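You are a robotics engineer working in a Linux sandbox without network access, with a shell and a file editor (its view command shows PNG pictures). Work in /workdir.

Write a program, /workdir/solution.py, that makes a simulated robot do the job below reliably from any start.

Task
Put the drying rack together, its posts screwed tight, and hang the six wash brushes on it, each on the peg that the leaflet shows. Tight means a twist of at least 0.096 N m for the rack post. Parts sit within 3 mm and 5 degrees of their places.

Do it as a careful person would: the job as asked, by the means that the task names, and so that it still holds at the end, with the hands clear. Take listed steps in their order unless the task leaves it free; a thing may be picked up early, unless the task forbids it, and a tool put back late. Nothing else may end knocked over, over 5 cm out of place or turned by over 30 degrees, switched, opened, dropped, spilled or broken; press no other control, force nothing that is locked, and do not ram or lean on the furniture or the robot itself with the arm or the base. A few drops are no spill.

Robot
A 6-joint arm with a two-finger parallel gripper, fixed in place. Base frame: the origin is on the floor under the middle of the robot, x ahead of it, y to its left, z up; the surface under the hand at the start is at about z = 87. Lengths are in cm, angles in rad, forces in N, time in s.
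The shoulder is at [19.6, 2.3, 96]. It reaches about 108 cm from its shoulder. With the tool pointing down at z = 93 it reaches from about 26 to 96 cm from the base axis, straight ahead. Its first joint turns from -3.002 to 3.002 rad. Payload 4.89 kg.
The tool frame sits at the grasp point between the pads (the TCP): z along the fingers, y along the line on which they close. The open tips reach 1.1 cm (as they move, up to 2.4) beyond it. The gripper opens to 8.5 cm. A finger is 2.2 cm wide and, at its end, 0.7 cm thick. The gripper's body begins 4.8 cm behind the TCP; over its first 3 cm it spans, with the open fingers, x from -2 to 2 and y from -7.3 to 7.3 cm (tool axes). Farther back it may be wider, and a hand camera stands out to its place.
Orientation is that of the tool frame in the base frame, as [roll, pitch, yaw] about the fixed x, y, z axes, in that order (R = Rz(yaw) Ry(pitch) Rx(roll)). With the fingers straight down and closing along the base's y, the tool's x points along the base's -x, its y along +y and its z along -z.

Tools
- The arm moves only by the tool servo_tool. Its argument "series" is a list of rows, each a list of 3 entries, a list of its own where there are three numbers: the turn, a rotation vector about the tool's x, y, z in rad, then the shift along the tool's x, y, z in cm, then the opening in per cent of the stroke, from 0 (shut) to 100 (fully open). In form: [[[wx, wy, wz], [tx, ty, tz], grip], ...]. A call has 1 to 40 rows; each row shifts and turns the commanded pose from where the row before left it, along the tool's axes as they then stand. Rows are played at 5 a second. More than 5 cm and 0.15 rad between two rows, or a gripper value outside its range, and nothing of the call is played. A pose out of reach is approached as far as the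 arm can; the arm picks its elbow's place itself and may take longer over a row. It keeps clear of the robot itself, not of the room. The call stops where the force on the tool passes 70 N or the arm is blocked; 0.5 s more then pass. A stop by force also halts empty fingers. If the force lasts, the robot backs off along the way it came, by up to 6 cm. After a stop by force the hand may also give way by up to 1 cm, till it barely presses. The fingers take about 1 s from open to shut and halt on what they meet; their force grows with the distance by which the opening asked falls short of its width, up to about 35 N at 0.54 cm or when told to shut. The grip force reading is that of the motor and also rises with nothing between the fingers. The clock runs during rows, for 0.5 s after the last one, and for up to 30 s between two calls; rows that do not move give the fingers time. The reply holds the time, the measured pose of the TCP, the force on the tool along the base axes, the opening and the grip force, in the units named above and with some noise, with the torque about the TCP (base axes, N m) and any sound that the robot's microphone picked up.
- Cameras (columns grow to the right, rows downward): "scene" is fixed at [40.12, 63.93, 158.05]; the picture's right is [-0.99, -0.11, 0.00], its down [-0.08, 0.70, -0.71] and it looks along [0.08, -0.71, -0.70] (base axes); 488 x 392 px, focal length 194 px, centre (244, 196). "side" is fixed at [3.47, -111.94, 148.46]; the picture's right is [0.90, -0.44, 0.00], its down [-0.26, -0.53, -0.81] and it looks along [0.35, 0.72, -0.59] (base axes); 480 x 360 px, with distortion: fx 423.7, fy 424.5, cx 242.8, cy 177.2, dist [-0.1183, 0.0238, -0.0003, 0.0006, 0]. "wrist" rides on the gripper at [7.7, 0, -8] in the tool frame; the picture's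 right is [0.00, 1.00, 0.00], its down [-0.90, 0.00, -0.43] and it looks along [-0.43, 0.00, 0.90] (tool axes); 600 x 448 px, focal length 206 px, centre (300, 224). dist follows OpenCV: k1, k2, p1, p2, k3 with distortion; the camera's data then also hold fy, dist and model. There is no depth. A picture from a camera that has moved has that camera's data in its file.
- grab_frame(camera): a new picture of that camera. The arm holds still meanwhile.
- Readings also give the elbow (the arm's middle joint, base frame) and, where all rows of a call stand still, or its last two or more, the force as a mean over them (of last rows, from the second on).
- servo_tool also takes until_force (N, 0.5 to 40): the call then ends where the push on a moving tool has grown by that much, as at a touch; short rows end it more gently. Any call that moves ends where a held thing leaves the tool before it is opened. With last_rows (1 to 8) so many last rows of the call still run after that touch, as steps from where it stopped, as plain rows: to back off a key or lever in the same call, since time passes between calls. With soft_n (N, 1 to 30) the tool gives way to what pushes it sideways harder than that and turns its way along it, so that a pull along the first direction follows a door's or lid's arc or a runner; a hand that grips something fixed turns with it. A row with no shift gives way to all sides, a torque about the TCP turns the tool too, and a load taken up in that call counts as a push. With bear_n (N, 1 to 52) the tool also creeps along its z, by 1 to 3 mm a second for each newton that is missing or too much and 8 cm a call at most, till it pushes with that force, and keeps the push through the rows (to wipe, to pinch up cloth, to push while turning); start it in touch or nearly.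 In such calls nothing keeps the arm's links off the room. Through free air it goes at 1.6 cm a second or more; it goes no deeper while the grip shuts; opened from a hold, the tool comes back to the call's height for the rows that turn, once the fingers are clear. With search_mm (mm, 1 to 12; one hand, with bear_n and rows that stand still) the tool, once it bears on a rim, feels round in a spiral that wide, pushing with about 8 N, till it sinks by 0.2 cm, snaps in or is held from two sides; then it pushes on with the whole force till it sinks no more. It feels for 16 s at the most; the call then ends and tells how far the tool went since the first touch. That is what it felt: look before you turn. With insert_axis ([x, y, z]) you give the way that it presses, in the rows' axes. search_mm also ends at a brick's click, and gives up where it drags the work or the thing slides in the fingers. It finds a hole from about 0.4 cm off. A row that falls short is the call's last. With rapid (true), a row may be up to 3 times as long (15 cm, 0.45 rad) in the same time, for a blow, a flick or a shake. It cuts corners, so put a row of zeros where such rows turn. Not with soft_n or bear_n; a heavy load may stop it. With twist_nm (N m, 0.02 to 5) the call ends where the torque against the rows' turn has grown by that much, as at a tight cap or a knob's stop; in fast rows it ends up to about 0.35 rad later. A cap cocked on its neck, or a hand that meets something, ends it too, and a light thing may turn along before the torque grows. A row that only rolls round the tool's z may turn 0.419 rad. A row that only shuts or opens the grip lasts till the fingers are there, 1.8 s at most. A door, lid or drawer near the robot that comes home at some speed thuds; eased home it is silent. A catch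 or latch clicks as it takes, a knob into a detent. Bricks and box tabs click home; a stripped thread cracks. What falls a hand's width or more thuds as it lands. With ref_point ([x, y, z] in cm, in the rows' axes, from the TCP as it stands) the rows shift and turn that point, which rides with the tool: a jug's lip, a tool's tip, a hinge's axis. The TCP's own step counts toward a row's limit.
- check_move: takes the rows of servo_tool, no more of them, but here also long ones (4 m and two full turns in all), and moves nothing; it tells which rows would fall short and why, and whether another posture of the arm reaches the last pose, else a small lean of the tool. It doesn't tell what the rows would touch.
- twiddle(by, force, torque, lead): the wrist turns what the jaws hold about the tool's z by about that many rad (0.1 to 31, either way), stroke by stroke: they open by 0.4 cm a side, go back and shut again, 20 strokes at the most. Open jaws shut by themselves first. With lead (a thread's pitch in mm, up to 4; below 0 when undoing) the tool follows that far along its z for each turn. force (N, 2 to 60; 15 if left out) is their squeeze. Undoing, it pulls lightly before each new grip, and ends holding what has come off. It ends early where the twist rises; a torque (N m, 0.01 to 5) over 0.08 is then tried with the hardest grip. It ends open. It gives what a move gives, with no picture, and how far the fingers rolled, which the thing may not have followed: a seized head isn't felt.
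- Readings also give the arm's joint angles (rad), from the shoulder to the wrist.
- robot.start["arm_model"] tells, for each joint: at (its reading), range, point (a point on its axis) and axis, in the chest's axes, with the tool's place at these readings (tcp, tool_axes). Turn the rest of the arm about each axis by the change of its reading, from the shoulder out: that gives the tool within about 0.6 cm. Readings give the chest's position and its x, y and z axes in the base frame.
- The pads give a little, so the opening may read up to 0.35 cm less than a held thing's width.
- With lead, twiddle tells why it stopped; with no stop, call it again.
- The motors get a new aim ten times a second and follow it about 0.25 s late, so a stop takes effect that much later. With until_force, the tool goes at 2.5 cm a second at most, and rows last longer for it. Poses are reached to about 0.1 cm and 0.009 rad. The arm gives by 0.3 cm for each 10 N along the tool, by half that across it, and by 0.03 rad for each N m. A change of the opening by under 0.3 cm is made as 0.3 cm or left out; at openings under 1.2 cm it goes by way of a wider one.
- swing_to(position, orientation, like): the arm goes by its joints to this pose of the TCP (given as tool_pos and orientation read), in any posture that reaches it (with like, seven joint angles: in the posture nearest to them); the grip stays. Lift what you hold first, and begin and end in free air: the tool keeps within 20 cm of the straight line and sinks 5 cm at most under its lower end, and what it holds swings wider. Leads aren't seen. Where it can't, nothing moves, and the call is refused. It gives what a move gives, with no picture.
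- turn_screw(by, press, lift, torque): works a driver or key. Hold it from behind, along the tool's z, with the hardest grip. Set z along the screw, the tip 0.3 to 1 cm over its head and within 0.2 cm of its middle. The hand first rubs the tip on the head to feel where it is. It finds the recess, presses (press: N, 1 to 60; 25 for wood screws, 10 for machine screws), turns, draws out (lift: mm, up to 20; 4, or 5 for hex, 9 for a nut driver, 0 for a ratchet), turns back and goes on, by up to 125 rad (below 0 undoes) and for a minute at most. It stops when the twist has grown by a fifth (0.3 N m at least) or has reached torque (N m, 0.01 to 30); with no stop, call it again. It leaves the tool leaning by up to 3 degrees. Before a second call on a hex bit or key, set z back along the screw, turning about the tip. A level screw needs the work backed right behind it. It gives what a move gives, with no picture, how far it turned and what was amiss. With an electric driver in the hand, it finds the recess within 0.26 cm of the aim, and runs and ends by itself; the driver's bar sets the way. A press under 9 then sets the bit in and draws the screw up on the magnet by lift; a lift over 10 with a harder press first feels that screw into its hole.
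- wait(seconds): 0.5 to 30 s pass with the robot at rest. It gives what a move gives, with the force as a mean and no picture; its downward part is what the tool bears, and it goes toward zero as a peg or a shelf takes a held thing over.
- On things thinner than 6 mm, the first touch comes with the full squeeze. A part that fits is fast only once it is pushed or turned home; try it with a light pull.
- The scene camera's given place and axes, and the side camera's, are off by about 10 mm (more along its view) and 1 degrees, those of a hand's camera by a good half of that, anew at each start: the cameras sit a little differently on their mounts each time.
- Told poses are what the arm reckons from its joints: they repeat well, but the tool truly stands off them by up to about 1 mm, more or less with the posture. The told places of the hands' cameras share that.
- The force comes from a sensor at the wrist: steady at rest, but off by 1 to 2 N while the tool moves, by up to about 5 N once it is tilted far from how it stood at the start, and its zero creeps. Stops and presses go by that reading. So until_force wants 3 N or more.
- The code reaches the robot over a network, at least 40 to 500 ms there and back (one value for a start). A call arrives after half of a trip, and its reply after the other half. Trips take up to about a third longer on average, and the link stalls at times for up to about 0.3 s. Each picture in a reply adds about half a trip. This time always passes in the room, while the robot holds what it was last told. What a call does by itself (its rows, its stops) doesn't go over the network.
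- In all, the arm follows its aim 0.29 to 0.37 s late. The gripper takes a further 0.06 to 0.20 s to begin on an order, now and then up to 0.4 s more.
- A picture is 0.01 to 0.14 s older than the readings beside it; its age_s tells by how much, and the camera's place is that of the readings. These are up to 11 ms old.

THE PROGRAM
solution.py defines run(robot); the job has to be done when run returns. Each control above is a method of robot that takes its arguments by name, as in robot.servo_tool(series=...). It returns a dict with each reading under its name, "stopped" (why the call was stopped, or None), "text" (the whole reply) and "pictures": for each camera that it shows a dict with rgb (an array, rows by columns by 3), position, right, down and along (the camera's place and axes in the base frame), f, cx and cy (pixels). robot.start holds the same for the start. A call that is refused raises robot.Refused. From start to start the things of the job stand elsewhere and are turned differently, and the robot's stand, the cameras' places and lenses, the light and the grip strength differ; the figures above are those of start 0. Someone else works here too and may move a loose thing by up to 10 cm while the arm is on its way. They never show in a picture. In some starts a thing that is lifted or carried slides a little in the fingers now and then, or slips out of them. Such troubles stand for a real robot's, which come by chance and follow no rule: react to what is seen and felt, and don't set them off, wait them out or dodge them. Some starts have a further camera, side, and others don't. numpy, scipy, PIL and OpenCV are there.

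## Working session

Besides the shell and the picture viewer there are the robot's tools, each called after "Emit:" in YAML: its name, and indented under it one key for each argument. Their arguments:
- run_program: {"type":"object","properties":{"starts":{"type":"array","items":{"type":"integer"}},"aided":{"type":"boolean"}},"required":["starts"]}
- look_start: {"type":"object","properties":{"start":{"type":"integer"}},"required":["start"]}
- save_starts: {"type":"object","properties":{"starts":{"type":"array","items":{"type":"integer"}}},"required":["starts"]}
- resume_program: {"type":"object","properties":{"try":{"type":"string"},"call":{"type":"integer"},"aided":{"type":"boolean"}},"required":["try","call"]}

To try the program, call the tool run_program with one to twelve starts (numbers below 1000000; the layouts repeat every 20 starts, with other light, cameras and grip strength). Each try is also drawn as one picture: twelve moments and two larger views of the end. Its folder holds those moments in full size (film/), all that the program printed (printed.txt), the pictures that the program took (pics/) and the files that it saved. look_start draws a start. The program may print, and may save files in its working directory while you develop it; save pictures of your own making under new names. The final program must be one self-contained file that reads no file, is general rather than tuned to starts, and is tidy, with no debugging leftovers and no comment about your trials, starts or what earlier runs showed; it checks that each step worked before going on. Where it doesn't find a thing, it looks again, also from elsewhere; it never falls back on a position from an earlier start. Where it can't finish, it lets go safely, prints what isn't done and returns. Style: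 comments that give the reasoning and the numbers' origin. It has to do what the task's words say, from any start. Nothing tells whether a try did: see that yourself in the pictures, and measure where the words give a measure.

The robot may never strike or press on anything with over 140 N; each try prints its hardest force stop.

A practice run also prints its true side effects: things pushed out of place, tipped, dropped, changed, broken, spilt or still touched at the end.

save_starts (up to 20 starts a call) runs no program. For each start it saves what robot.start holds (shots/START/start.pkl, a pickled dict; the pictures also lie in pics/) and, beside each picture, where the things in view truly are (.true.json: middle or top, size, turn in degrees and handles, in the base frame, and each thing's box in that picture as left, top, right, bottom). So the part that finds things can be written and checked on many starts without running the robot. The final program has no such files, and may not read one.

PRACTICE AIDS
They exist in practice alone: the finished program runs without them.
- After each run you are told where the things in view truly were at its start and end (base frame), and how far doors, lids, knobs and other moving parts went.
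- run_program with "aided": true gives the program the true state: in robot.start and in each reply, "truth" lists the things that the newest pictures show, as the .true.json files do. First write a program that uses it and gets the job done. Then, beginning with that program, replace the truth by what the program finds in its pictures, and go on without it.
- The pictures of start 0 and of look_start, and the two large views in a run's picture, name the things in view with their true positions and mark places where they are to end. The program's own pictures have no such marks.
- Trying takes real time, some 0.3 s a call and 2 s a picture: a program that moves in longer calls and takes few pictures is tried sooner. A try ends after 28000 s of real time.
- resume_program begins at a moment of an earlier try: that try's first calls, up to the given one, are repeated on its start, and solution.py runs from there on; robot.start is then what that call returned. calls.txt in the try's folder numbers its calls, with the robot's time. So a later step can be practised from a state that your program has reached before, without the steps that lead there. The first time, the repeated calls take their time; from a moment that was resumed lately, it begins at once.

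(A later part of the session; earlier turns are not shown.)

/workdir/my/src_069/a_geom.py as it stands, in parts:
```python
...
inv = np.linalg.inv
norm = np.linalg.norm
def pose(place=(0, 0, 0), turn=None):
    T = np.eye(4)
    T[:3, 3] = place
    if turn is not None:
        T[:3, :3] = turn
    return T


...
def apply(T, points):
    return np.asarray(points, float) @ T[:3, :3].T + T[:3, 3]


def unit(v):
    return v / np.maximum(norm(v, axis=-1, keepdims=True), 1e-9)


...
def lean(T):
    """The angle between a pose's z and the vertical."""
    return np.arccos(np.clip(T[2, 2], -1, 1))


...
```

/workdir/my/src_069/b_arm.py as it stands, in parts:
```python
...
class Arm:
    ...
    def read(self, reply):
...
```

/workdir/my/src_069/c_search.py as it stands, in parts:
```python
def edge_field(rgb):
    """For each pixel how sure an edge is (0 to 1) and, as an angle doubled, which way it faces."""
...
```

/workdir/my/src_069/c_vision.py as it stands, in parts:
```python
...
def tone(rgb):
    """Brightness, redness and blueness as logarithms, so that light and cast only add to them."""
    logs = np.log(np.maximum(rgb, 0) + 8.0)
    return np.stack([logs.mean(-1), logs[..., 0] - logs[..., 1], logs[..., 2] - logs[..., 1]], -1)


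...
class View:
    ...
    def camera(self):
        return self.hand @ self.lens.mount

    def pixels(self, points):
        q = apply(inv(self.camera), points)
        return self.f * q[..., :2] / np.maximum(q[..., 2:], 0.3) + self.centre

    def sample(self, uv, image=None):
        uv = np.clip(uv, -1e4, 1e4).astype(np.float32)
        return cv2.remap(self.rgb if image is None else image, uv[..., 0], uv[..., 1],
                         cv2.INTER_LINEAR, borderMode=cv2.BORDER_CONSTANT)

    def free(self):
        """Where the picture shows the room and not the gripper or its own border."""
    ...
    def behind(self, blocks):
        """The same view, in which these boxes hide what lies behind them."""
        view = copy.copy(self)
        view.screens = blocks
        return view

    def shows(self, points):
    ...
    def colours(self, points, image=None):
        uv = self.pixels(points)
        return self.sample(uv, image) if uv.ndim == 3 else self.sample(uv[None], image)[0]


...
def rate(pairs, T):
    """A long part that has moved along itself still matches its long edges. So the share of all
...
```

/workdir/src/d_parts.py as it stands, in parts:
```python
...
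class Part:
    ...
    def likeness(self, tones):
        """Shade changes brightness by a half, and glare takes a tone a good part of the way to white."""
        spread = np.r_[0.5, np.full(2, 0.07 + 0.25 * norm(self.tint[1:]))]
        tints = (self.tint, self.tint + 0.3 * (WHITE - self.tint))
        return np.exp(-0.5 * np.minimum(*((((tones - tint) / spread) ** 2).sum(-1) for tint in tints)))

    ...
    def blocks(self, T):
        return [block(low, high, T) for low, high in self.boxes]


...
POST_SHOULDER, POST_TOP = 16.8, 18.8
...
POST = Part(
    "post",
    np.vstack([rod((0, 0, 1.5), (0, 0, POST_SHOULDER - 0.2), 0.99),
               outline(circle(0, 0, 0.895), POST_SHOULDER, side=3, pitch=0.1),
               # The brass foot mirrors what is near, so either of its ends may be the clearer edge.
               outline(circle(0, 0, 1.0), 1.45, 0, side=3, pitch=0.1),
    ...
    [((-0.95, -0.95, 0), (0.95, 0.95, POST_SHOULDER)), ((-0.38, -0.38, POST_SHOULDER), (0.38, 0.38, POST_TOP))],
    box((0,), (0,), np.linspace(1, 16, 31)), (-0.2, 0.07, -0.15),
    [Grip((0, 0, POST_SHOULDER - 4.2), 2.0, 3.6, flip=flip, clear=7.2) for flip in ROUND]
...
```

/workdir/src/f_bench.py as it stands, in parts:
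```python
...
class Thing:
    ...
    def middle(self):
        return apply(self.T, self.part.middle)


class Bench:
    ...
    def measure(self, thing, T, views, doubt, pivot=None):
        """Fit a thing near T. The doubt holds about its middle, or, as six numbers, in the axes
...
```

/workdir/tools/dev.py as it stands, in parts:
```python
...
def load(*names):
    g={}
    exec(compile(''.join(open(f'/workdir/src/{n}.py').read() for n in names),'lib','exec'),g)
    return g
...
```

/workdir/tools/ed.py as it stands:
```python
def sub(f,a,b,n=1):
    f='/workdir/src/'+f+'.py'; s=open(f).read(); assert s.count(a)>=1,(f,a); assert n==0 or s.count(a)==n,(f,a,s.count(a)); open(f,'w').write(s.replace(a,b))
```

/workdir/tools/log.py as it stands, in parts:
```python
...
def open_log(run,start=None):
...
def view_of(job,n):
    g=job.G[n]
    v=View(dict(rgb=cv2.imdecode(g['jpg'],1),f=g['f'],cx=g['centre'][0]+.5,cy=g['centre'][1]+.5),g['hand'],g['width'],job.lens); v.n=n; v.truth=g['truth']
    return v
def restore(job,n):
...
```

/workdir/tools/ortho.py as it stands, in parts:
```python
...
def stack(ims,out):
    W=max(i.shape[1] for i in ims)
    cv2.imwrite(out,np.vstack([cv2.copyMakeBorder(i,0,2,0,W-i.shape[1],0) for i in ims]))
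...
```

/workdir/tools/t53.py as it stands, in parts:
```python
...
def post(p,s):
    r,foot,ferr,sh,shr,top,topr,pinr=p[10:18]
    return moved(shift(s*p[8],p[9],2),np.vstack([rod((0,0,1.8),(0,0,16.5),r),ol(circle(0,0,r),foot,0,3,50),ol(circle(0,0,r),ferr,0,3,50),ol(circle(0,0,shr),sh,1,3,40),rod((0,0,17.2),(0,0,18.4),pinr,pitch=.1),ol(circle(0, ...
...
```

View /workdir/my/drops0.png

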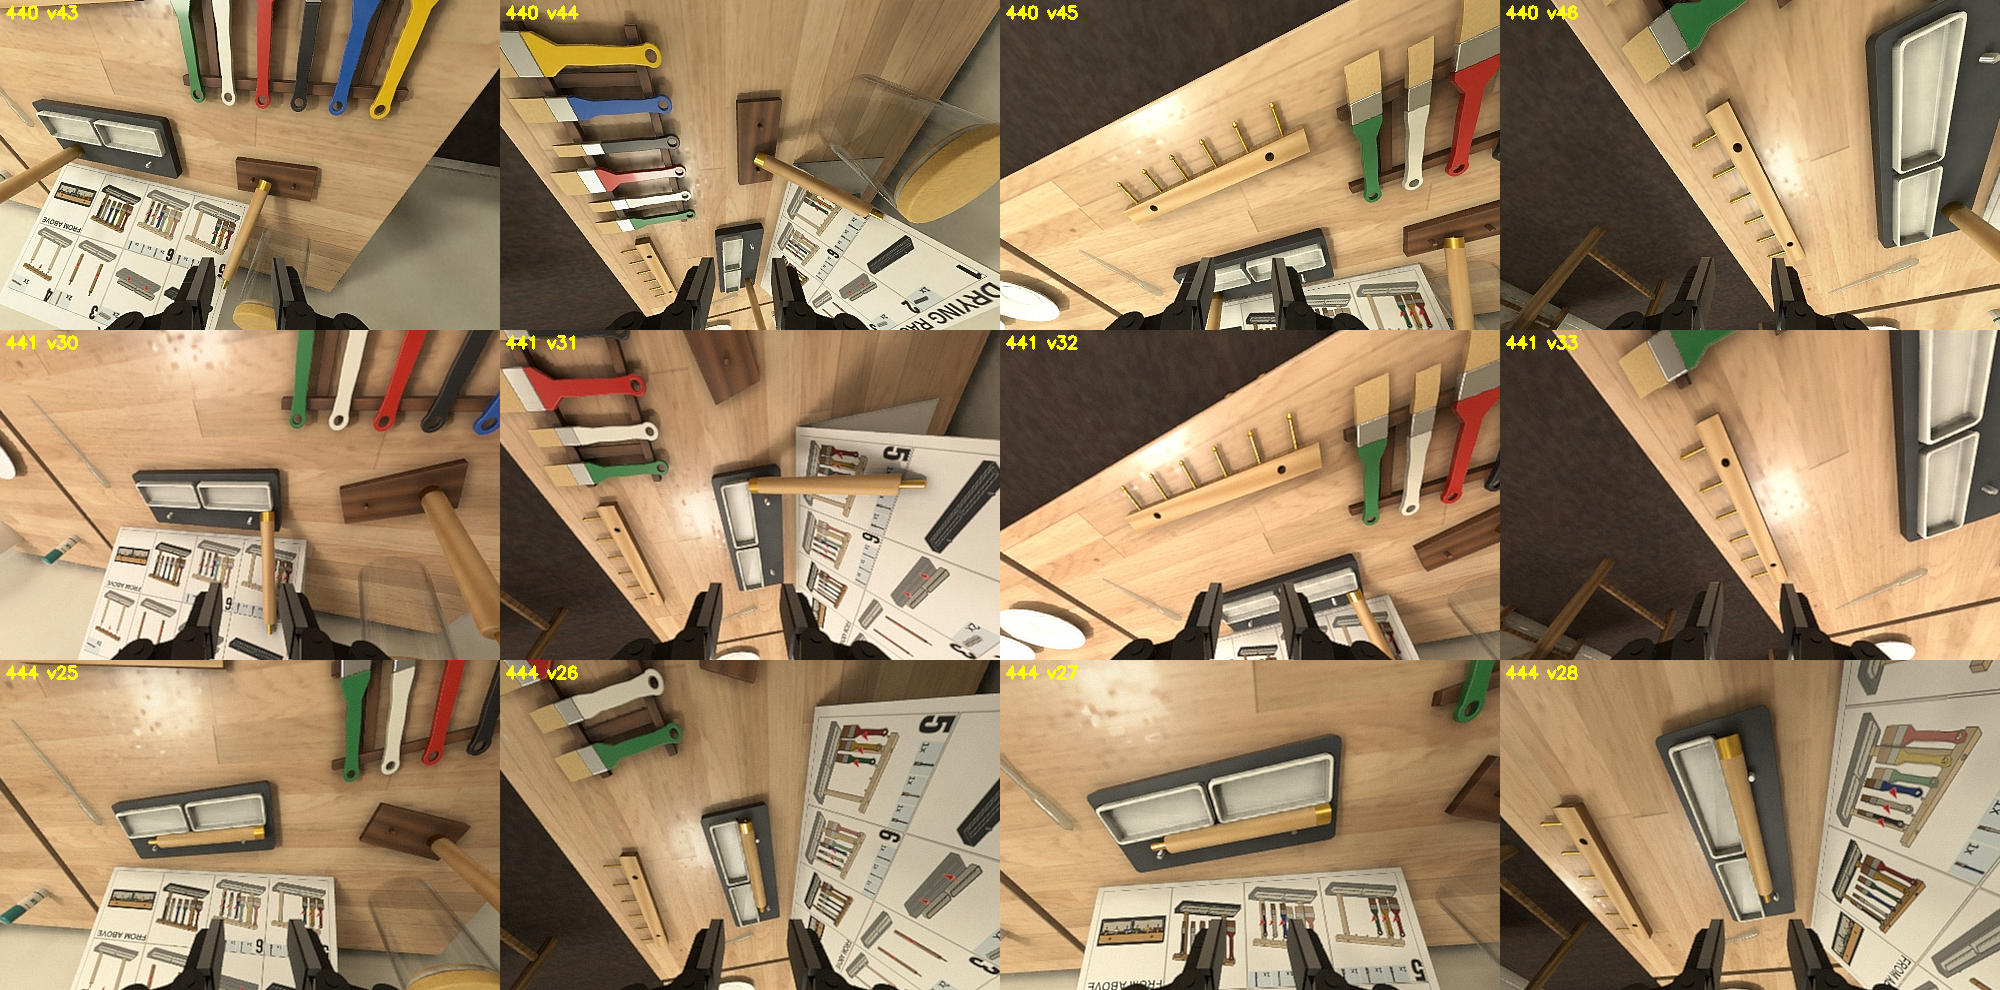

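View /workdir/my/drops1.png

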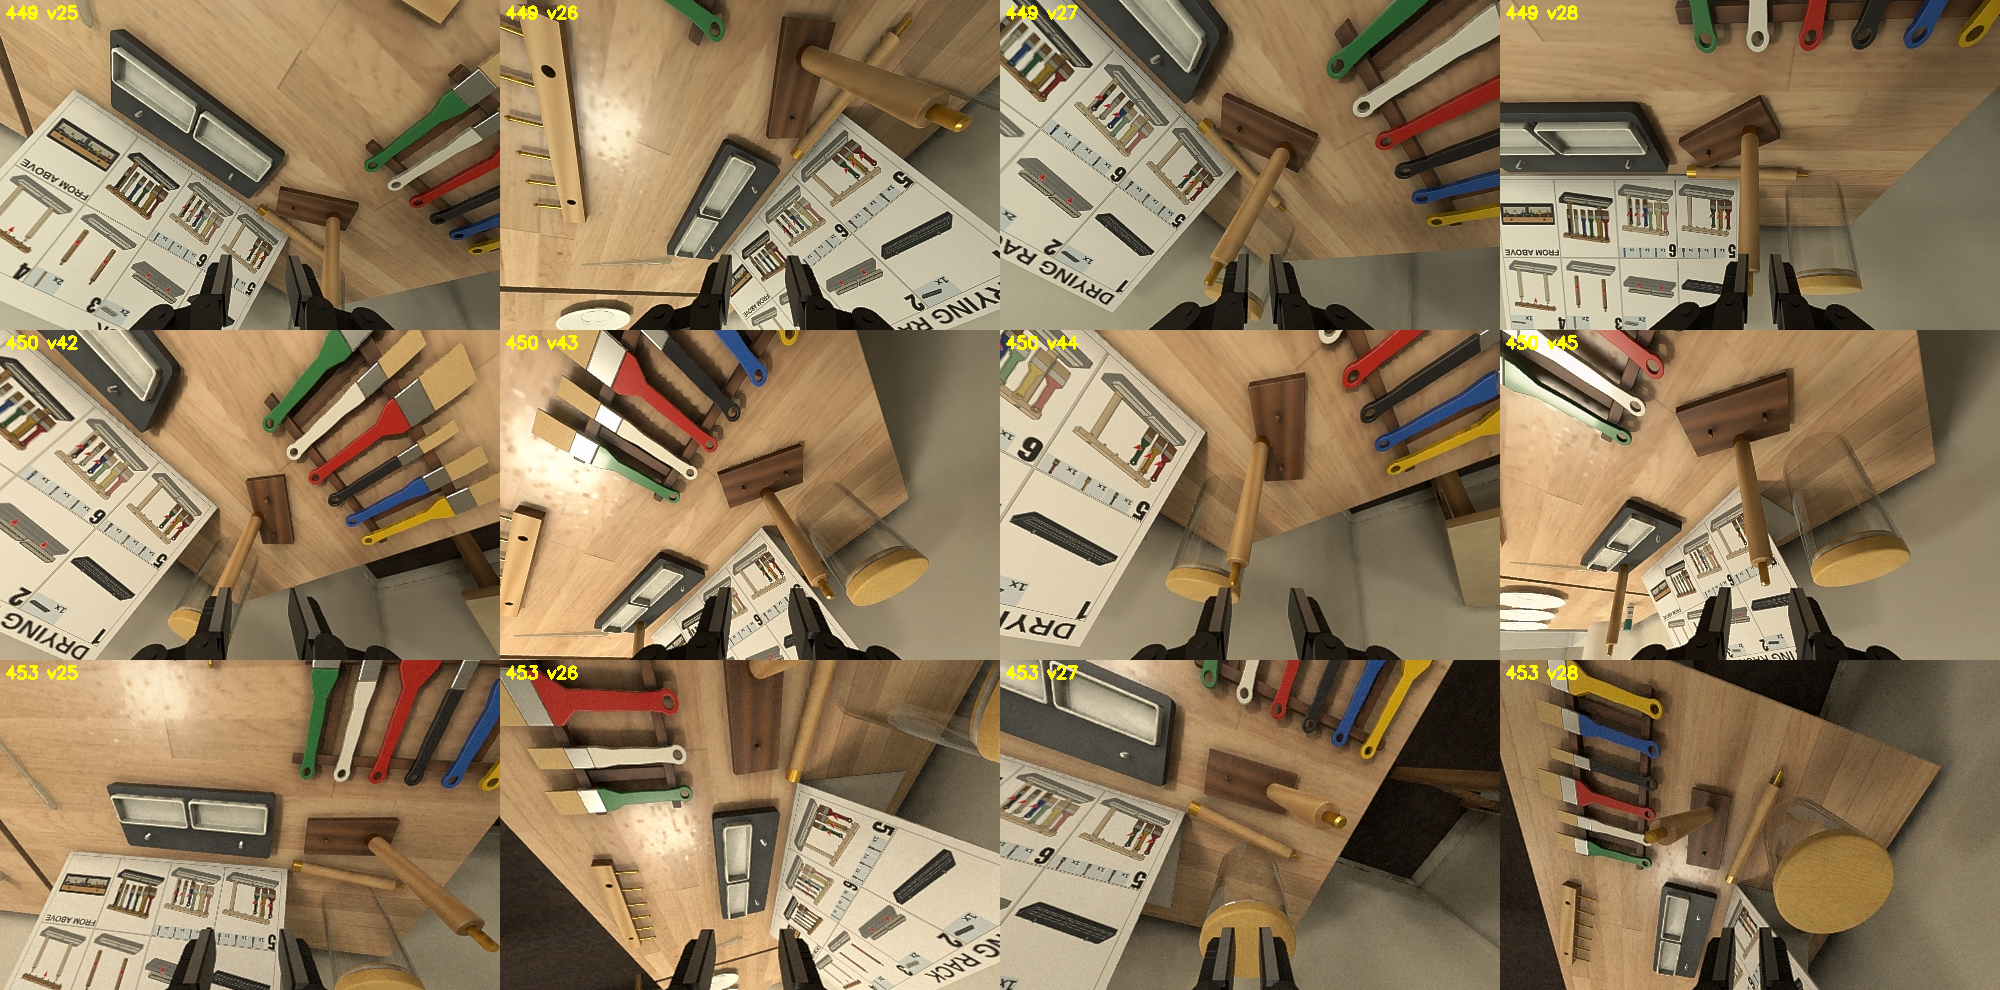

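```bash
cd /workdir && cat src/c_search.py src/e_room.py; sed -n 75,180p src/b_arm.py
```

```text
def edge_field(rgb):
    """For each pixel how sure an edge is (0 to 1) and, as an angle doubled, which way it faces."""
    smooth = cv2.GaussianBlur(rgb, (0, 0), 0.7)
    light = cv2.GaussianBlur(rgb.mean(2), (0, 0), 2.5) + 25.0
    change = (cv2.Sobel(smooth, -1, 1, 0) + 1j * cv2.Sobel(smooth, -1, 0, 1)) / 8
    grey = change.mean(2, keepdims=True)
    doubled = ((grey + 2.0 * (change - grey)) ** 2).mean(2) / light ** 2
    return doubled / (np.abs(doubled) + 0.035 ** 2)


def peaks(score, size):
    """The indices of the highest local maxima, best first."""
    found = np.argwhere((score == maximum_filter(score, size, mode="wrap")) & (score > -0.15))
    return found[np.argsort(-score[tuple(found.T)])[:40]]


def grid(centre, half, pitch, z):
    ticks = np.arange(-half, half, pitch)
    x, y = np.meshgrid(centre[0] + ticks, centre[1] + ticks)
    return np.dstack([x, y, np.full_like(x, z)])


def search_lying(part, lying, views, centre, half):
    """Likely poses of a part that rests as `lying` has it, but anywhere and turned any way.

    The views are redrawn as a plan at the height of the part's upper edges, and the part's
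    drawing, edges and paint, is slid and turned over that plan.
    """
    pitch = part.grain
    table = moved(lying, part.edges.table)
    place, way, radius = table[:, :3], table[:, 3:6], table[:, 12]
    place = place + radius[:, None] * unit(np.cross(way, Z))
    upper = (np.abs(way[:, 2]) < 0.5) & ((radius != 0) | (table[:, 8] > 0.5) | (table[:, 11] > 0.3))
    place, way = place[upper], way[upper]
    middle = np.r_[(place.min(0) + place.max(0))[:2] / 2, 0]
    paint = apply(lying, part.paint) - middle
    place = place - middle

    places = grid(centre, half, pitch, place[:, 2].mean())
    plan, cover = np.zeros(places.shape, np.float32), np.zeros(places.shape[:2], np.float32)
    for view in views:
        rgb = view.colours(places)
        shown = cv2.erode(view.shows(places).astype(np.uint8), np.ones((5, 5), np.uint8))
        field = edge_field(rgb)
        plan += shown[..., None] * np.dstack([field.real, field.imag, part.likeness(tone(rgb) - view.wood) - 1])
        cover += shown
    plan /= np.maximum(cover, 1)[..., None]

    reach = int(norm(place[:, :2], axis=1).max() / pitch) + 2
    plan = cv2.copyMakeBorder(plan, reach, reach, reach, reach, cv2.BORDER_CONSTANT)
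    span = np.pi if part.even else 2 * np.pi
    yaws = np.linspace(0, span, int(span * reach / 2.5), endpoint=False)
    scores = np.zeros((len(yaws), *cover.shape), np.float32)
    for k, yaw in enumerate(yaws):
        drawing = np.zeros((2 * reach + 1, 2 * reach + 1, 3), np.float32)
        facing = -np.exp(2j * (np.arctan2(way[:, 1], way[:, 0]) + yaw)) / len(place)
        for points, layer, value in ((place, 0, facing.real), (place, 1, facing.imag), (paint, 2, 0.5 / len(paint))):
            cell = np.rint(apply(spin(Z, yaw), points) / pitch).astype(int) + reach
            np.add.at(drawing, (cell[:, 1], cell[:, 0], layer), value)
        scores[k] = cv2.matchTemplate(plan, drawing, cv2.TM_CCORR)
    return [level(*places[row, column, :2], 0, yaws[k]) @ pose(-middle) @ lying
            for k, row, column in peaks(scores, (9, 15, 15))]


def search_standing(radius, low, high, views, centre, half):
    """Likely places of an upright rod: where both its flanks lie on edges in all the views."""
    places = grid(centre, half, 0.25, 0.0)
    total, cover = np.zeros(places.shape[:2]), np.zeros(places.shape[:2])
    for view in views:
        field = edge_field(view.rgb)
        field = np.dstack([field.real, field.imag, view.free()]).astype(np.float32)
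        flank = radius * unit(np.cross(places - view.camera[:3, 3], Z))
        for side in (-1, 1):
            ends = [view.pixels(places + side * flank + z * Z) for z in (low, high)]
            run = (ends[1] - ends[0]) @ (1, 1j)
            facing = -np.conj(run / np.maximum(np.abs(run), 20)) ** 2
            for z in np.linspace(low, high, 8):
                seen = view.colours(places + side * flank + z * Z, field)
                total += seen[..., 2] * ((seen[..., 0] + 1j * seen[..., 1]) * facing).real
                cover += seen[..., 2]
    score = total / np.maximum(cover, 0.7 * 16 * len(views))
    return [places[row, column, :2] for row, column in peaks(score, 9)]


# ---------------------------------------------------------------------------------------------
# Keeping clear: the arm is a set of spheres, what stands about is a set of boxes.
# ---------------------------------------------------------------------------------------------
# The robot's own camera mast and its head, triangulated in pictures of the scene camera. The
# mast is 4 cm thick, and the arm refuses to come within 1.5 cm of it.
MAST = [block((-13.2, -20.4, 80), (-6.2, -13.4, 160)), block((-11, -21, 151), (3, -7, 162))]
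PAST_MAST = -1.78  # rad: with the first joint over this, the elbow passes beside the mast


def hand_spheres(width):
    """Rows of x, y, z and radius, in the tool's axes: fingers, links, body and camera."""
    half, tip = width / 2, tip_reach(width)
    finger = [(x, half + 0.4, tip - back, 0.42) for x in (-0.75, 0, 0.75) for back in (0.38, 1.2)]
    finger += [(x, half + 0.65, tip - 1.45, 0.6) for x in (-0.4, 0.4)]  # the rib on its back
    finger += [(0, half + 1.0, tip - 2.6, 1.2), (0, half + 1.5, tip - 4.5, 1.8),
               (0, half / 2 + 3.0, -4.6, 2.2), (0, 4.3, -7.0, 2.5)]
    body = [(0, 0, -7.6, 3.0), (0, 0, -11.0, 4.2), (0, 0, -15.0, 4.2), (0, 0, -19.0, 4.5),
            (8.3, 0, -9.3, 2.9), (5.0, 0, -11.5, 2.2)]
    return np.vstack([finger, np.multiply(finger, (1, -1, 1, 1)), body])


def frame_points(blocks):
    """Spheres of no size over the boxes' edges and faces: they stand for a part that moves."""
    points = np.vstack([apply(middle, box(*[np.linspace(-h, h, 2 + int(2 * h / 1.7)) for h in half]))
                        for middle, half in blocks])
    return np.c_[points, np.zeros(len(points))]


class Room:
    """Gaps between the arm, with what it holds, and a set of boxes, the first being the table."""

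    MARGINS = (1.2, 0.55)  # cm, wished for and least: rows cut corners, and places are known only so well

    def __init__(self, arm, blocks, load=None, width=None):
        self.arm = arm
        self.reserve = 0.0  # rad that the joints keep in hand, beyond the least
        blocks = blocks + MAST
        self.into = np.array([inv(middle) for middle, _ in blocks])
        self.half = np.array([half for _, half in blocks])
        self.hand = hand_spheres(arm.width if width is None else width)
        if load is not None:
            self.hand = np.vstack([self.hand, load])

    def distances(self, spheres):
        """The gap from each box to the nearest of these spheres."""
        out = np.abs(spheres[:, :3] @ self.into[:, :3, :3].transpose(0, 2, 1)
                     + self.into[:, None, :3, 3]) - self.half[:, None]
        return (norm(np.maximum(out, 0), axis=2) + np.minimum(out.max(2), 0) - spheres[:, 3]).min(1)

    def grounded(self, T, z):
        """The pose moved up or down till the lowest point of the hand and its load is at height z."""
        return shift(z=z - (apply(T, self.hand[:, :3])[:, 2] - self.hand[:, 3]).min()) @ T

    def gaps(self, T):
        """The gap to each box and the joint angles; None for a pose that the arm can't take, or
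        only with its elbow or its wrist all but straight."""
        q = self.arm.chain.joints(T)
        if q is None or min(self.arm.chain.spare(q) - 0.03, q[2] - 0.28, abs(np.sin(q[4])) - 0.15) < self.reserve:
            return None, None
        hand = np.c_[apply(T, self.hand[:, :3]), self.hand[:, 3]]
        return self.distances(np.vstack([hand, self.arm.chain.spheres(T, q)])), q

    def gap(self, *poses):
        """The least gap at these poses; far below zero if one of them is out of reach. The table
        is known to within 0.1 cm, so any gap to it counts as ample."""
        least = np.inf
        for T in poses:
            gaps = self.gaps(T)[0]
            if gaps is None or gaps[0] < 0:
                return -100.0
            least = min(least, gaps[1:].min())
        return least

    def passes(self, start, goal, least):
        last = self.arm.chain.joints(start)
        for T in self.arm.way(start, goal, stride=1.2, swing=0.08):
            gaps, q = self.gaps(T)
            if gaps is None or (gaps < least).any() or (last is not None and np.abs(q - last).max() > 0.5):
                return False
            last = q
        return True

    def path(self, start, goal, heights, stations):
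        """The shortest clear way: straight, or backing off, rising and passing by a station."""
        here, there = self.gaps(start)[0], self.gaps(goal)[0]
        if there is None or there.min() < -0.1:
            return None
        # The hand may leave, or come to, a box that is nearer than the margin, but no nearer.
        nearest = there if here is None else np.minimum(here, there)
        nearest[-len(MAST):] = np.minimum(nearest[-len(MAST):], 0.15)  # its boxes include a margin

        def raised(T, z):
            return pose((T[0, 3], T[1, 3], max(T[2, 3], z)), T[:3, :3])

        ways = []
        for z, back, fore in itertools.product([0, *heights], (0, 6), (0, 6)):
            leave, come = start @ shift(z=-back), goal @ shift(z=-fore)
            a, b = raised(leave, z), raised(come, z)
            middles = [[], [pose(a[:3, 3], b[:3, :3])], [pose(b[:3, 3], a[:3, :3])]]
            for x, y in stations:
                spot = (x, y, max(a[2, 3], b[2, 3]))
                middles.append([pose(spot, a[:3, :3]), pose(spot, b[:3, :3])])
            ways += [[start, leave, a, *middle, b, come, goal] for middle in middles]
        ways = [[start] + [b for a, b in zip(way, way[1:]) if not np.allclose(a, b)] for way in ways]
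        ways.sort(key=lambda way: sum(apart(a, b) + 2.0 for a, b in zip(way, way[1:])))
        known = {}

        def clear(a, b, margin):
            key = a.tobytes(), b.tobytes(), margin
            if key not in known:
                known[key] = self.passes(a, b, np.minimum(nearest, margin) - 0.15)
            return known[key]

        return next((way[1:] or [goal] for margin in self.MARGINS for way in ways
                     if all(clear(a, b, margin) for a, b in zip(way, way[1:]))), None)


def hand_turn(side, tilt=0.0):
    """Fingers down with the camera toward the heading `side`, then tipped toward the camera."""
    return spin(Z, side) @ spin(Y, -tilt) @ DOWN


def gaze(mount, target, turn, distance):
    """The tool's pose that shows the target 15 degrees over the picture's middle, off the fingers."""
    sight = apply(mount, distance * np.array([0, -np.sin(0.26), np.cos(0.26)]))
    return pose(np.asarray(target) - turn[:3, :3] @ sight, turn[:3, :3])
        """Rows of x, y, z and radius that cover the forearm and the wrist."""
        out, across = self._plane(q[0])
        wrist = T[:3, 3] - self.hand * T[:3, 2]
        middle = wrist - self.wrist_link * unit(np.cross(T[:3, 2], across))
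        fore_end = middle - (self.wrist_side - self.elbow_side) * across
        elbow = self.foot + self.upper * (np.sin(q[1]) * out + np.cos(q[1]) * Z) + self.elbow_side * across
        lid = fore_end - 1.5 * across  # by check_move, the wrist's first joint stands out this far
        links = ((wrist, middle, 3), (middle, lid, 4), (lid, elbow, 9))
        centres = np.vstack([np.linspace(a, b, count) for a, b, count in links])
        return np.c_[centres, np.full(len(centres), 5.8)]

    @staticmethod
    def _plane(q1):
        return np.array([np.cos(q1), np.sin(q1), 0]), np.array([-np.sin(q1), np.cos(q1), 0])


STROKE = 8.5  # cm between the open fingers


class Arm:
    """Keeps the readings and the commanded pose, from which the rows of each call go on."""

    def __init__(self, robot):
        self.robot = robot
        self.chain = Chain(robot.start)
        self.read(robot.start)
        self.aim = self.T.copy()
        self.opening = min(100 * self.width / STROKE, 100.0)

    def read(self, reply):
        self.reply = reply
        self.T = pose(reply["tool_pos"], Rotation.from_euler("xyz", reply["orientation"]).as_matrix())
        self.force = np.array(reply["contact_force"], float)
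        self.width = float(reply["grip_width"])
        self.stopped = reply.get("stopped") or ""
        self.emptied = "left the tool" in self.stopped
        return reply

    def adopt(self, reply):
        """Take the readings of a call that moved the commanded pose by itself."""
        self.read(reply)
        self.aim = self.T.copy()
        return reply

    def play(self, poses, settle=1, **options):
        """Go through these poses, one a row. True unless the call was stopped."""
        rows = []
        for T in list(poses) + [poses[-1] if len(poses) else self.aim] * settle:
            step = step_between(self.aim, T)
            rows.append([step[3:].tolist(), step[:3].tolist(), self.opening])
            self.aim = T
        for first in range(0, len(rows), 40):
            self.read(self.robot.servo_tool(series=rows[first:first + 40], **options))
            if self.stopped:
                self.aim = self.T.copy()
                if self.emptied:
                    raise Trouble("it slipped out of the fingers")
                return False
        return True

    def way(self, start, goal, stride=3.0, swing=0.12):
        """Poses along the straight line, turning the way round that the last joint allows."""
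        a, b = self.chain.joints(start), self.chain.joints(goal)
        step = step_between(start, goal)
        if a is None or b is None or (norm(step[3:]) < 0.3 and abs(b[5] - a[5]) < np.pi):
            def turn(s):
                return (start @ nudge(step * s))[:3, :3]
        else:
            def turn(s):
                return self.chain.turn(a + (b - a) * s)
        fine = Rotation.from_matrix([turn(s) for s in np.linspace(0, 1, 13)])
        angle = 12 * (fine[:-1].inv() * fine[1:]).magnitude().max()
        count = int(np.ceil(max(apart(start, goal) / stride, angle / swing, 1)))
        return [pose(start[:3, 3] + (goal[:3, 3] - start[:3, 3]) * s, turn(s))
                for s in np.arange(1, count) / count] + [goal]

    def route(self, goals, **pace):
        poses = [self.aim]
        for goal in goals:
            poses += self.way(poses[-1], goal, **pace)
        return poses[1:]

    def go(self, *goals, **pace):
        """A move through free air. If it meets something, the hand goes a little way back."""
        poses = [self.aim] + self.route(goals, **pace)
        if not self.play(poses[1:]) or apart(self.T, goals[-1]) > 0.6:
            why = self.stopped or "it fell %.1f cm short" % apart(self.T, goals[-1])
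            self.aim = self.T.copy()
            if norm(self.force) > 20 or "force" in why:
                off = [norm(step_between(self.T, T) * (1, 1, 1, 20, 20, 20)) for T in poses]  # the hand is 20 cm long
                came = poses[:1 + int(np.argmin(off))]
                self.play(self.route(came[-2:][::-1], stride=1.0))
            raise Trouble("the arm did not get through: %s" % why.split(";")[0])
        # The arm stands within half a step (0.05 cm, 0.0045 rad) of its aim. Any more is sag or
        # drift, which the next move is to make good.
        gap, turn = self.T[:3, 3] - self.aim[:3, 3], step_between(self.aim, self.T)[3:]
        self.aim = pose(gap - np.clip(gap, -0.06, 0.06)) @ self.aim @ spin(turn - np.clip(turn, -0.006, 0.006), 1)

    def feel(self, goal, force, stride=0.3):
        """A slow move that ends at a touch. True if it touched."""
        return not self.play(self.route([goal], stride=stride, swing=0.03), until_force=force)

    def fingers(self, width):
        self.opening = float(np.clip(100 * width / STROKE, 0, 100))
        self.play([], settle=2)
        return self.width
```

```bash
cd /workdir && awk '/left post: TEST DROP/{f=1} f' runs/070_start450/printed.txt | grep -v "servo" | cut -c1-175 | awk '!/fit post/ || NR<14' | head -30
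```

```text
left post: TEST DROP row 3 at [-28.8   0.4  15.2]
    #135 view 42
    #137 view 43
      fit post v[42, 43] s0.44 l0.54 n315 step [ 0.598 -0.094  0.035 -0.009 -0.    -0.002] mid [ 80.536  -0.577 102.248]
      fit post v[42, 43] s0.44 l0.54 n315 step [ 0.595 -0.09   0.024 -0.008  0.    -0.016] mid [ 80.54   -0.579 102.237]
      spot post cpu 3.3 [[80.4  1.6 88.2] s0.78 l0.71 n423] [[79.4  1.  88.3] s0.45 l0.82 n387] [[68.8  8.5 88. ] s0.41 l0.80 n209]
    #139 view 44
    #141 view 45
      fit post v[42, 43, 44, 45] s0.74 l0.51 n970 step [ 0.069 -0.005 -0.016 -0.002 -0.005  0.002] mid [80.491  1.547 97.623]
      fit post v[44, 45] s0.73 l0.32 n546 step [ 0.021  0.015  0.     0.    -0.001 -0.   ] mid [80.498  1.559 97.623]
      fit post v[42, 43, 44, 45] s0.36 l0.55 n949 step [ 1.331  0.764 -0.448  0.064 -0.072  0.005] mid [79.987  1.182 97.26 ]
      fit post v[44, 45] s0.39 l0.38 n557 step [-0.137 -0.082  0.085 -0.028  0.043  0.   ] mid [80.243  1.356 97.367]
      fit post v[42, 43, 44, 45] s0.26 l0.51 n851 step [-0.09   0.107 -0.709  0.035  0.025  0.001] mid [ 80.796  -0.651 101.533]
    #143 view 46
    #145 view 47
    #147 view 48
    #149 view 49
    #151 view 50
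      spot post cpu 6.8 [[80.5  1.5 88.3] s0.74 l0.76 n709] [[ 51.1 -60.5  87.8] s0.41 l0.61 n433] [[ 60.5 -37.3  89.1] s0.36 l0.71 n381]
    #153 view 51
    #155 view 52
    #157 view 53
    #159 view 54
    #161 view 55
    #163 view 56
      spot post cpu 4.1 [[ 51.5 -60.8  87.3] s0.40 l0.71 n510] [[ 79.3 -38.5  88. ] s0.41 l0.48 n191] [[ 51.5 -56.5  87.2] s0.36 l0.82 n464]
    #165 view 57
    #167 view 58
    #169 view 59
    #171 view 60
```

```bash
cd /workdir/tools && cat > t121.py <<'EOF'
from log import *
np.set_printoptions(precision=2,suppress=True,linewidth=200)
rows=[]
runs=sorted(glob.glob('/workdir/runs/0[4-7]*/log.pkl'))
runs=[r.split('/')[-2] for r in runs if pickle.load(open(r,'rb'))][-26:]
for run in runs:
    job=open_log(run)
    for n,g in enumerate(job.G):
        if n<12 or n>45: continue
        v=restore(job,n)
        for p in job.posts:
            if p.T is None or p.lost or p is job.held: continue
            w=v.behind(job.blocks(p,*[o for o in job.things if o.lost]))
            f=rate([(POST.edges,w)],p.T)
            paint=apply(p.T,POST.paint); s=w.shows(paint)
            if f.score>0.5 and s.sum()>15:
                t=(tone(v.colours(paint))-v.wood)[s]; rows.append(np.r_[np.median(t,0),POST.likeness(t).mean(),lean(p.T)])
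rows=np.array(rows); np.save('/workdir/my/post_tones.npy',rows); print(len(rows))
for q in (1,5,25,50,75,95,99): print(q,np.percentile(rows[:,:4],q,axis=0))
print('worst'); print(rows[np.argsort(rows[:,3])[:12]])
print('lying'); print(np.percentile(rows[rows[:,4]>1][:,:4],(5,50,95),axis=0))
EOF
python t121.py; python - <<'EOF'
import json,glob,numpy as np
for s in range(20):
    T={}
    for f in glob.glob('/workdir/shots/%d/pics/*.true.json'%s):
        for x in json.load(open(f))['things']: T.setdefault(x['name'],x)
    b=T['drying rack base']; yaw=np.radians(b['yaw']); R=np.array([[np.cos(yaw),np.sin(yaw)],[-np.sin(yaw),np.cos(yaw)]])
    if (R@(np.array([19.6,2.3])-b['centre'][:2]))[1]>0: R=-R
    out=[]
    for k in ('drying rack leaflet','glass storage jar','post holder'):
        if k in T: out.append('%s %s %s %.0f'%(k[-7:],(R@(np.array(T[k]['centre'][:2])-b['centre'][:2])).round(1),T[k]['size'],(T[k]['yaw']-b['yaw']+90)%180-90))
    print(s,' | '.join(out))
EOF
```

```text
170
1 [-0.82  0.03 -0.25  0.33]
5 [-0.63  0.04 -0.23  0.48]
25 [-0.47  0.06 -0.2   0.68]
50 [-0.39  0.08 -0.17  0.81]
75 [-0.28  0.11 -0.15  0.89]
95 [-0.02  0.14 -0.11  0.95]
99 [ 0.05  0.15 -0.1   0.97]
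worst
[[-0.63  0.15 -0.28  0.28  0.  ]
 [-0.85  0.12 -0.2   0.31  0.  ]
 [-0.85  0.11 -0.2   0.34  0.  ]
 [-0.81  0.09 -0.17  0.34  0.  ]
 [-0.55  0.14 -0.26  0.41  0.  ]
 [-0.53  0.15 -0.25  0.43  0.  ]
 [-0.64  0.14 -0.21  0.44  0.  ]
 [-0.54  0.14 -0.24  0.45  0.  ]
 [-0.62  0.14 -0.22  0.48  0.  ]
 [-0.7   0.04 -0.08  0.49  0.  ]
 [-0.58  0.13 -0.23  0.49  0.  ]
 [-0.71  0.11 -0.18  0.5   0.  ]]
lying
[[-0.05  0.03 -0.09  0.83]
 [-0.05  0.03 -0.09  0.83]
 [-0.05  0.03 -0.09  0.83]]
0  holder [-28.9   2.1] [12.0, 5.6, 2.3] 3
1 age jar [-30.5  14. ] [10.0, 10.0, 16.4] 89 |  holder [-26.2  -1.3] [12.0, 5.6, 2.3] 16
2 age jar [-33.9   8.8] [10.0, 10.0, 16.4] -84 |  holder [-24.   -3.6] [12.0, 5.6, 2.3] -21
3 age jar [-38.1   9. ] [10.0, 10.0, 16.4] -81 |  holder [-32.   -6.8] [12.0, 5.6, 2.3] 13
4 age jar [-32.8  17.5] [10.0, 10.0, 16.4] 85 |  holder [-31.1   4.6] [12.0, 5.6, 2.3] -21
5 
6 age jar [-34.7  10.2] [10.0, 10.0, 16.4] -88 |  holder [-23.8  -1.1] [12.0, 5.6, 2.3] -21
7 age jar [-33.5  12.1] [10.0, 10.0, 16.4] -89 |  holder [-29.6   1.5] [12.0, 5.6, 2.3] 8
8 age jar [-29.9  11.7] [10.0, 10.0, 16.4] -89 |  holder [-24.6  -2.8] [12.0, 5.6, 2.3] 12
9 age jar [-35.5  13. ] [10.0, 10.0, 16.4] 89 |  holder [-21.6   0. ] [12.0, 5.6, 2.3] 29
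10 
11  holder [-24.6   0.3] [12.0, 5.6, 2.3] -11
12 age jar [-32.9  10.6] [10.0, 10.0, 16.4] -88 |  holder [-26.1  -2.2] [12.0, 5.6, 2.3] 28
13 
14 
15 
16  holder [-25.    0.7] [12.0, 5.6, 2.3] -13
17 age jar [-36.8   9.3] [10.0, 10.0, 16.4] -81 |  holder [-26.4  -3.7] [12.0, 5.6, 2.3] 22
18 
19 age jar [-29.4  12.4] [10.0, 10.0, 16.4] 89 |  holder [-25.7  -1.9] [12.0, 5.6, 2.3] -10
```

```bash
cd /workdir/tools && cat > e3.py <<'EOF'
from ed import sub
sub('d_parts','(-0.2, 0.07, -0.15),','(-0.4, 0.09, -0.19),')
s=open('/workdir/src/c_search.py').read()
s+='''

def search_leaning(views, centre, half):
    """Likely poses of a post that has come to rest at any slope. Rods that rise from near the table are
    drawn at random and scored by their flanks and colour, and new ones are drawn ever nearer to the best."""
    random, count = np.random.default_rng(0), int(200 * half ** 2)
    feet = centre + random.uniform((-half, -half, 0.5), (half, half, 3.0), (count, 3))
    rods = np.stack([feet, feet + POST_SHOULDER * unit(random.uniform((-1, -1, 0), (1, 1, 1), (count, 3)))])
    fields = [(edge_field(view.rgb), POST.likeness(tone(view.rgb) - view.wood) - 1) for view in views]
    for blur, kept, children in ((2.5, 4000, 25), (1.8, 2500, 25), (1.2, 1500, 25), (0.7, 1000, 25), (0.5, 1000, 0)):
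        total, cover = np.zeros((2, len(rods[0])))
        for view, (edges, colour) in zip(views, fields):
            field = np.dstack([edges.real * blur ** 0.7, edges.imag * blur ** 0.7, colour]).astype(np.float32)
            field = np.dstack([cv2.GaussianBlur(field, (0, 0), blur), view.free()])
            flank = 0.99 * unit(np.cross(rods[0] - view.camera[:3, 3], rods[1] - rods[0]))
            for side in (-1, 0, 1):
                foot, top = view.pixels(rods + side * flank)
                facing = -np.conj(unit(top - foot) @ (1, 1j)) ** 2
                for along in np.linspace(0.05, 0.95, 7):
                    seen = view.sample((foot + along * (top - foot)).reshape(100, -1, 2), field).reshape(-1, 4)
                    total += seen[:, 3] * ((seen[:, :2] @ (1, 1j) * facing).real if side else seen[:, 2])
                    cover += seen[:, 3]
        rods = rods[:, np.argsort(-total / np.maximum(cover, 0.7 * 21 * len(views)))[:kept]]
        if children:
            rods = np.repeat(rods, children, axis=1) + random.normal(0, 0.2 * blur, (2, kept * children, 3))
            rods[1] = rods[0] + POST_SHOULDER * unit(rods[1] - rods[0])
    best = []
    for rod in rods.transpose(1, 0, 2):
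        if all(norm(rod - other, axis=1).max() > 3 for other in best):
            best.append(rod)
    return [post_pose(foot, top - foot) for foot, top in best]


def post_pose(foot, axis):
    """A post is the same all round. Its x is taken to point down, so that its side grips come from above."""
    level_side = unit(np.cross(Z, axis))
    return pose(foot, np.c_[np.cross(level_side, unit(axis)), level_side, unit(axis)])
'''
open('/workdir/src/c_search.py','w').write(s)
EOF
python e3.py; cat > t122.py <<'EOF'
from log import *
import time
np.set_printoptions(precision=2,suppress=True,linewidth=200)
CASES=[(440,(43,44),0),(441,(30,31),1),(444,(25,26),1),(449,(25,26),1),(450,(42,43),0),(453,(25,26),1),(440,(47,48,49),0),(441,(34,35,36),1)]
if __name__=='__main__':
 for s,ns,k in CASES:
    job=open_log('070_start%d'%s); restore(job,ns[0]); views=[view_of(job,n) for n in ns]; post=job.posts[k]
    c,h=(np.r_[post.middle[:2],job.table],22) if len(ns)==2 else (apply(job.desk,(-10,-5,0)),42)
    t=time.time(); Ts=search_leaning(views,c,h); print(s,ns,len(Ts),'%.1fs'%(time.time()-t))
    for T in Ts[:6]:
        f=job.measure(post,T,views,(0.3,0.3,0.03,0.02))
        print('   ',apply(T,POST.middle),T[:3,2],'s%.2f l%.2f n%d'%(f.score,f.likeness,f.count),'desk',apply(inv(job.desk),apply(T,POST.middle)))
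EOF
python t122.py; sed -n 1,60p ../src/a_geom.py | grep -n "def unit" -A4
```

```text
440 (43, 44) 3 1.0s
    [ 55.21 -35.67  95.34] [ 0.73 -0.15  0.66] s0.48 l0.89 n529 desk [-26.1    9.19   8.31]
    [ 29.48 -60.49  89.17] [ 0.06 -1.    0.  ] s0.50 l0.68 n225 desk [ -1.68 -16.91   2.14]
    [ 56.99 -36.59  95.17] [ 0.82 -0.24  0.52] s0.34 l0.82 n511 desk [-25.15  10.97   8.14]
441 (30, 31) 13 1.5s
    [ 50.09 -42.2   97.31] [0.43 0.29 0.86] s0.35 l0.80 n499 desk [-12.46   6.76  10.35]
    [ 51.96 -43.53  94.99] [0.77 0.1  0.63] s0.51 l0.79 n507 desk [-11.11   8.61   8.03]
    [ 54.4  -44.1   93.17] [0.83 0.08 0.55] s0.30 l0.89 n450 desk [-10.51  11.04   6.21]
    [ 50.49 -43.31  94.97] [0.6  0.21 0.78] s0.35 l0.79 n479 desk [-11.35   7.14   8.01]
    [ 54.71 -44.19  92.81] [ 0.98 -0.01  0.2 ] s0.29 l0.88 n558 desk [-10.42  11.35   5.85]
    [ 50.72 -44.56  90.81] [-0.95  0.16  0.28] s0.28 l0.85 n596 desk [-10.1    7.36   3.85]
444 (25, 26) 4 1.0s
    [ 29.17 -57.82  89.39] [ 0.1   0.99 -0.05] s0.43 l0.80 n387 desk [ -1.92 -18.15   2.36]
    [ 28.7  -61.51  89.51] [-0.12 -0.99  0.01] s0.40 l0.77 n366 desk [  1.72 -18.92   2.48]
    [ 28.3  -64.77  89.29] [-0.1  -0.99  0.02] s0.37 l0.74 n383 desk [  4.94 -19.6    2.27]
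    [ 28.56 -62.29  89.17] [0.12 0.99 0.04] s0.34 l0.76 n361 desk [  2.48 -19.13   2.14]
449 (25, 26) 6 0.9s
    [ 50.64 -49.37  93.92] [-0.7   0.19  0.69] s0.41 l0.91 n314 desk [-20.51   1.41   6.97]
    [ 55.28 -51.06  88.33] [-0.78 -0.62  0.12] s0.43 l0.92 n555 desk [-22.53   5.92   1.38]
    [ 54.69 -50.17  89.75] [-0.81 -0.52  0.27] s0.39 l0.92 n605 desk [-22.76   4.87   2.8 ]
    [ 50.27 -51.02  92.82] [-0.26  0.63  0.73] s0.37 l0.88 n435 desk [-19.07   2.3    5.87]
    [ 49.12 -49.46  95.06] [-0.29  0.6   0.74] s0.34 l0.89 n355 desk [-19.39   0.38   8.11]
    [ 49.44 -48.6   96.39] [-0.64  0.25  0.73] s0.32 l0.94 n273 desk [-20.23   0.02   9.44]
450 (42, 43) 6 0.9s
    [ 65.28 -44.09  95.24] [-0.26  0.9   0.35] s0.26 l0.87 n54 desk [ 14.92 -12.62   8.21]
    [ 66.93 -46.8   94.19] [0.05 0.93 0.36] s0.22 l0.88 n42 desk [ 17.57 -10.86   7.16]
    [ 85.89 -30.87  87.22] [-0.06  0.99  0.09] s0.42 l0.82 n207 desk [0.88 7.43 0.18]
    [ 66.05 -47.75  93.86] [-0.3   0.89  0.34] s0.37 l0.86 n110 desk [ 18.55 -11.71   6.83]
    [ 67.53 -49.54  93.17] [0.07 0.93 0.36] s0.20 l0.87 n42 desk [ 20.28 -10.15   6.14]
    [ 84.99 -30.84  88.14] [-0.01 -1.   -0.04] s0.28 l0.74 n240 desk [0.88 6.54 1.11]
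453 (25, 26) 5 1.2s
    [ 54.25 -50.48  87.86] [-0.06 -1.    0.07] s0.37 l0.79 n363 desk [-0.98  6.46  0.83]
    [ 53.82 -53.54  88.53] [-0.14 -0.97  0.21] s0.33 l0.79 n407 desk [2.09 6.1  1.5 ]
    [ 54.56 -27.11  89.35] [-0.25 -0.95  0.2 ] s0.49 l0.86 n464 desk [-24.35   6.34   2.32]
    [ 53.54 -50.21  89.26] [-0.14 -0.96  0.24] s0.37 l0.79 n419 desk [-1.22  5.75  2.23]
    [ 53.81 -48.69  88.67] [ 0.02 -1.   -0.07] s0.32 l0.78 n375 desk [-2.75  5.99  1.64]
440 (47, 48, 49) 12 2.4s
    [ 54.33 -35.48  94.48] [ 0.76 -0.18  0.62] s0.52 l0.83 n477 desk [-26.3    8.33   7.45]
    [ 52.42 -52.17  88.67] [-0.2   0.94  0.26] s0.25 l0.80 n212 desk [-9.64  6.15  1.64]
    [ 52.64 -55.33  88.25] [-0.11  0.98  0.14] s0.31 l0.80 n248 desk [-6.48  6.33  1.22]
    [ 50.69 -44.63  91.28] [-0.26  0.91  0.33] s0.38 l0.78 n262 desk [-17.21   4.54   4.25]
    [ 52.65 -59.55  88.64] [-0.03 -1.    0.07] s0.31 l0.82 n179 desk [-2.26  6.27  1.61]
    [ 64.5  -31.83  92.89] [-0.78 -0.46  0.42] s0.27 l0.80 n551 desk [-29.79  18.54   5.86]
441 (34, 35, 36) 3 2.5s
    [ 50.03 -53.85  87.59] [ 0.02 -1.    0.01] s0.30 l0.69 n515 desk [-0.82  6.53  0.63]
    [ 50.01 -52.68  87.61] [-0.02  1.    0.02] s0.27 l0.69 n509 desk [-1.99  6.53  0.65]
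    [ 50.06 -55.86  87.73] [-0.03  1.    0.01] s0.26 l0.68 n615 desk [1.19 6.54 0.78]
59:def unit(v):
60-    return v / np.maximum(norm(v, axis=-1, keepdims=True), 1e-9)
```

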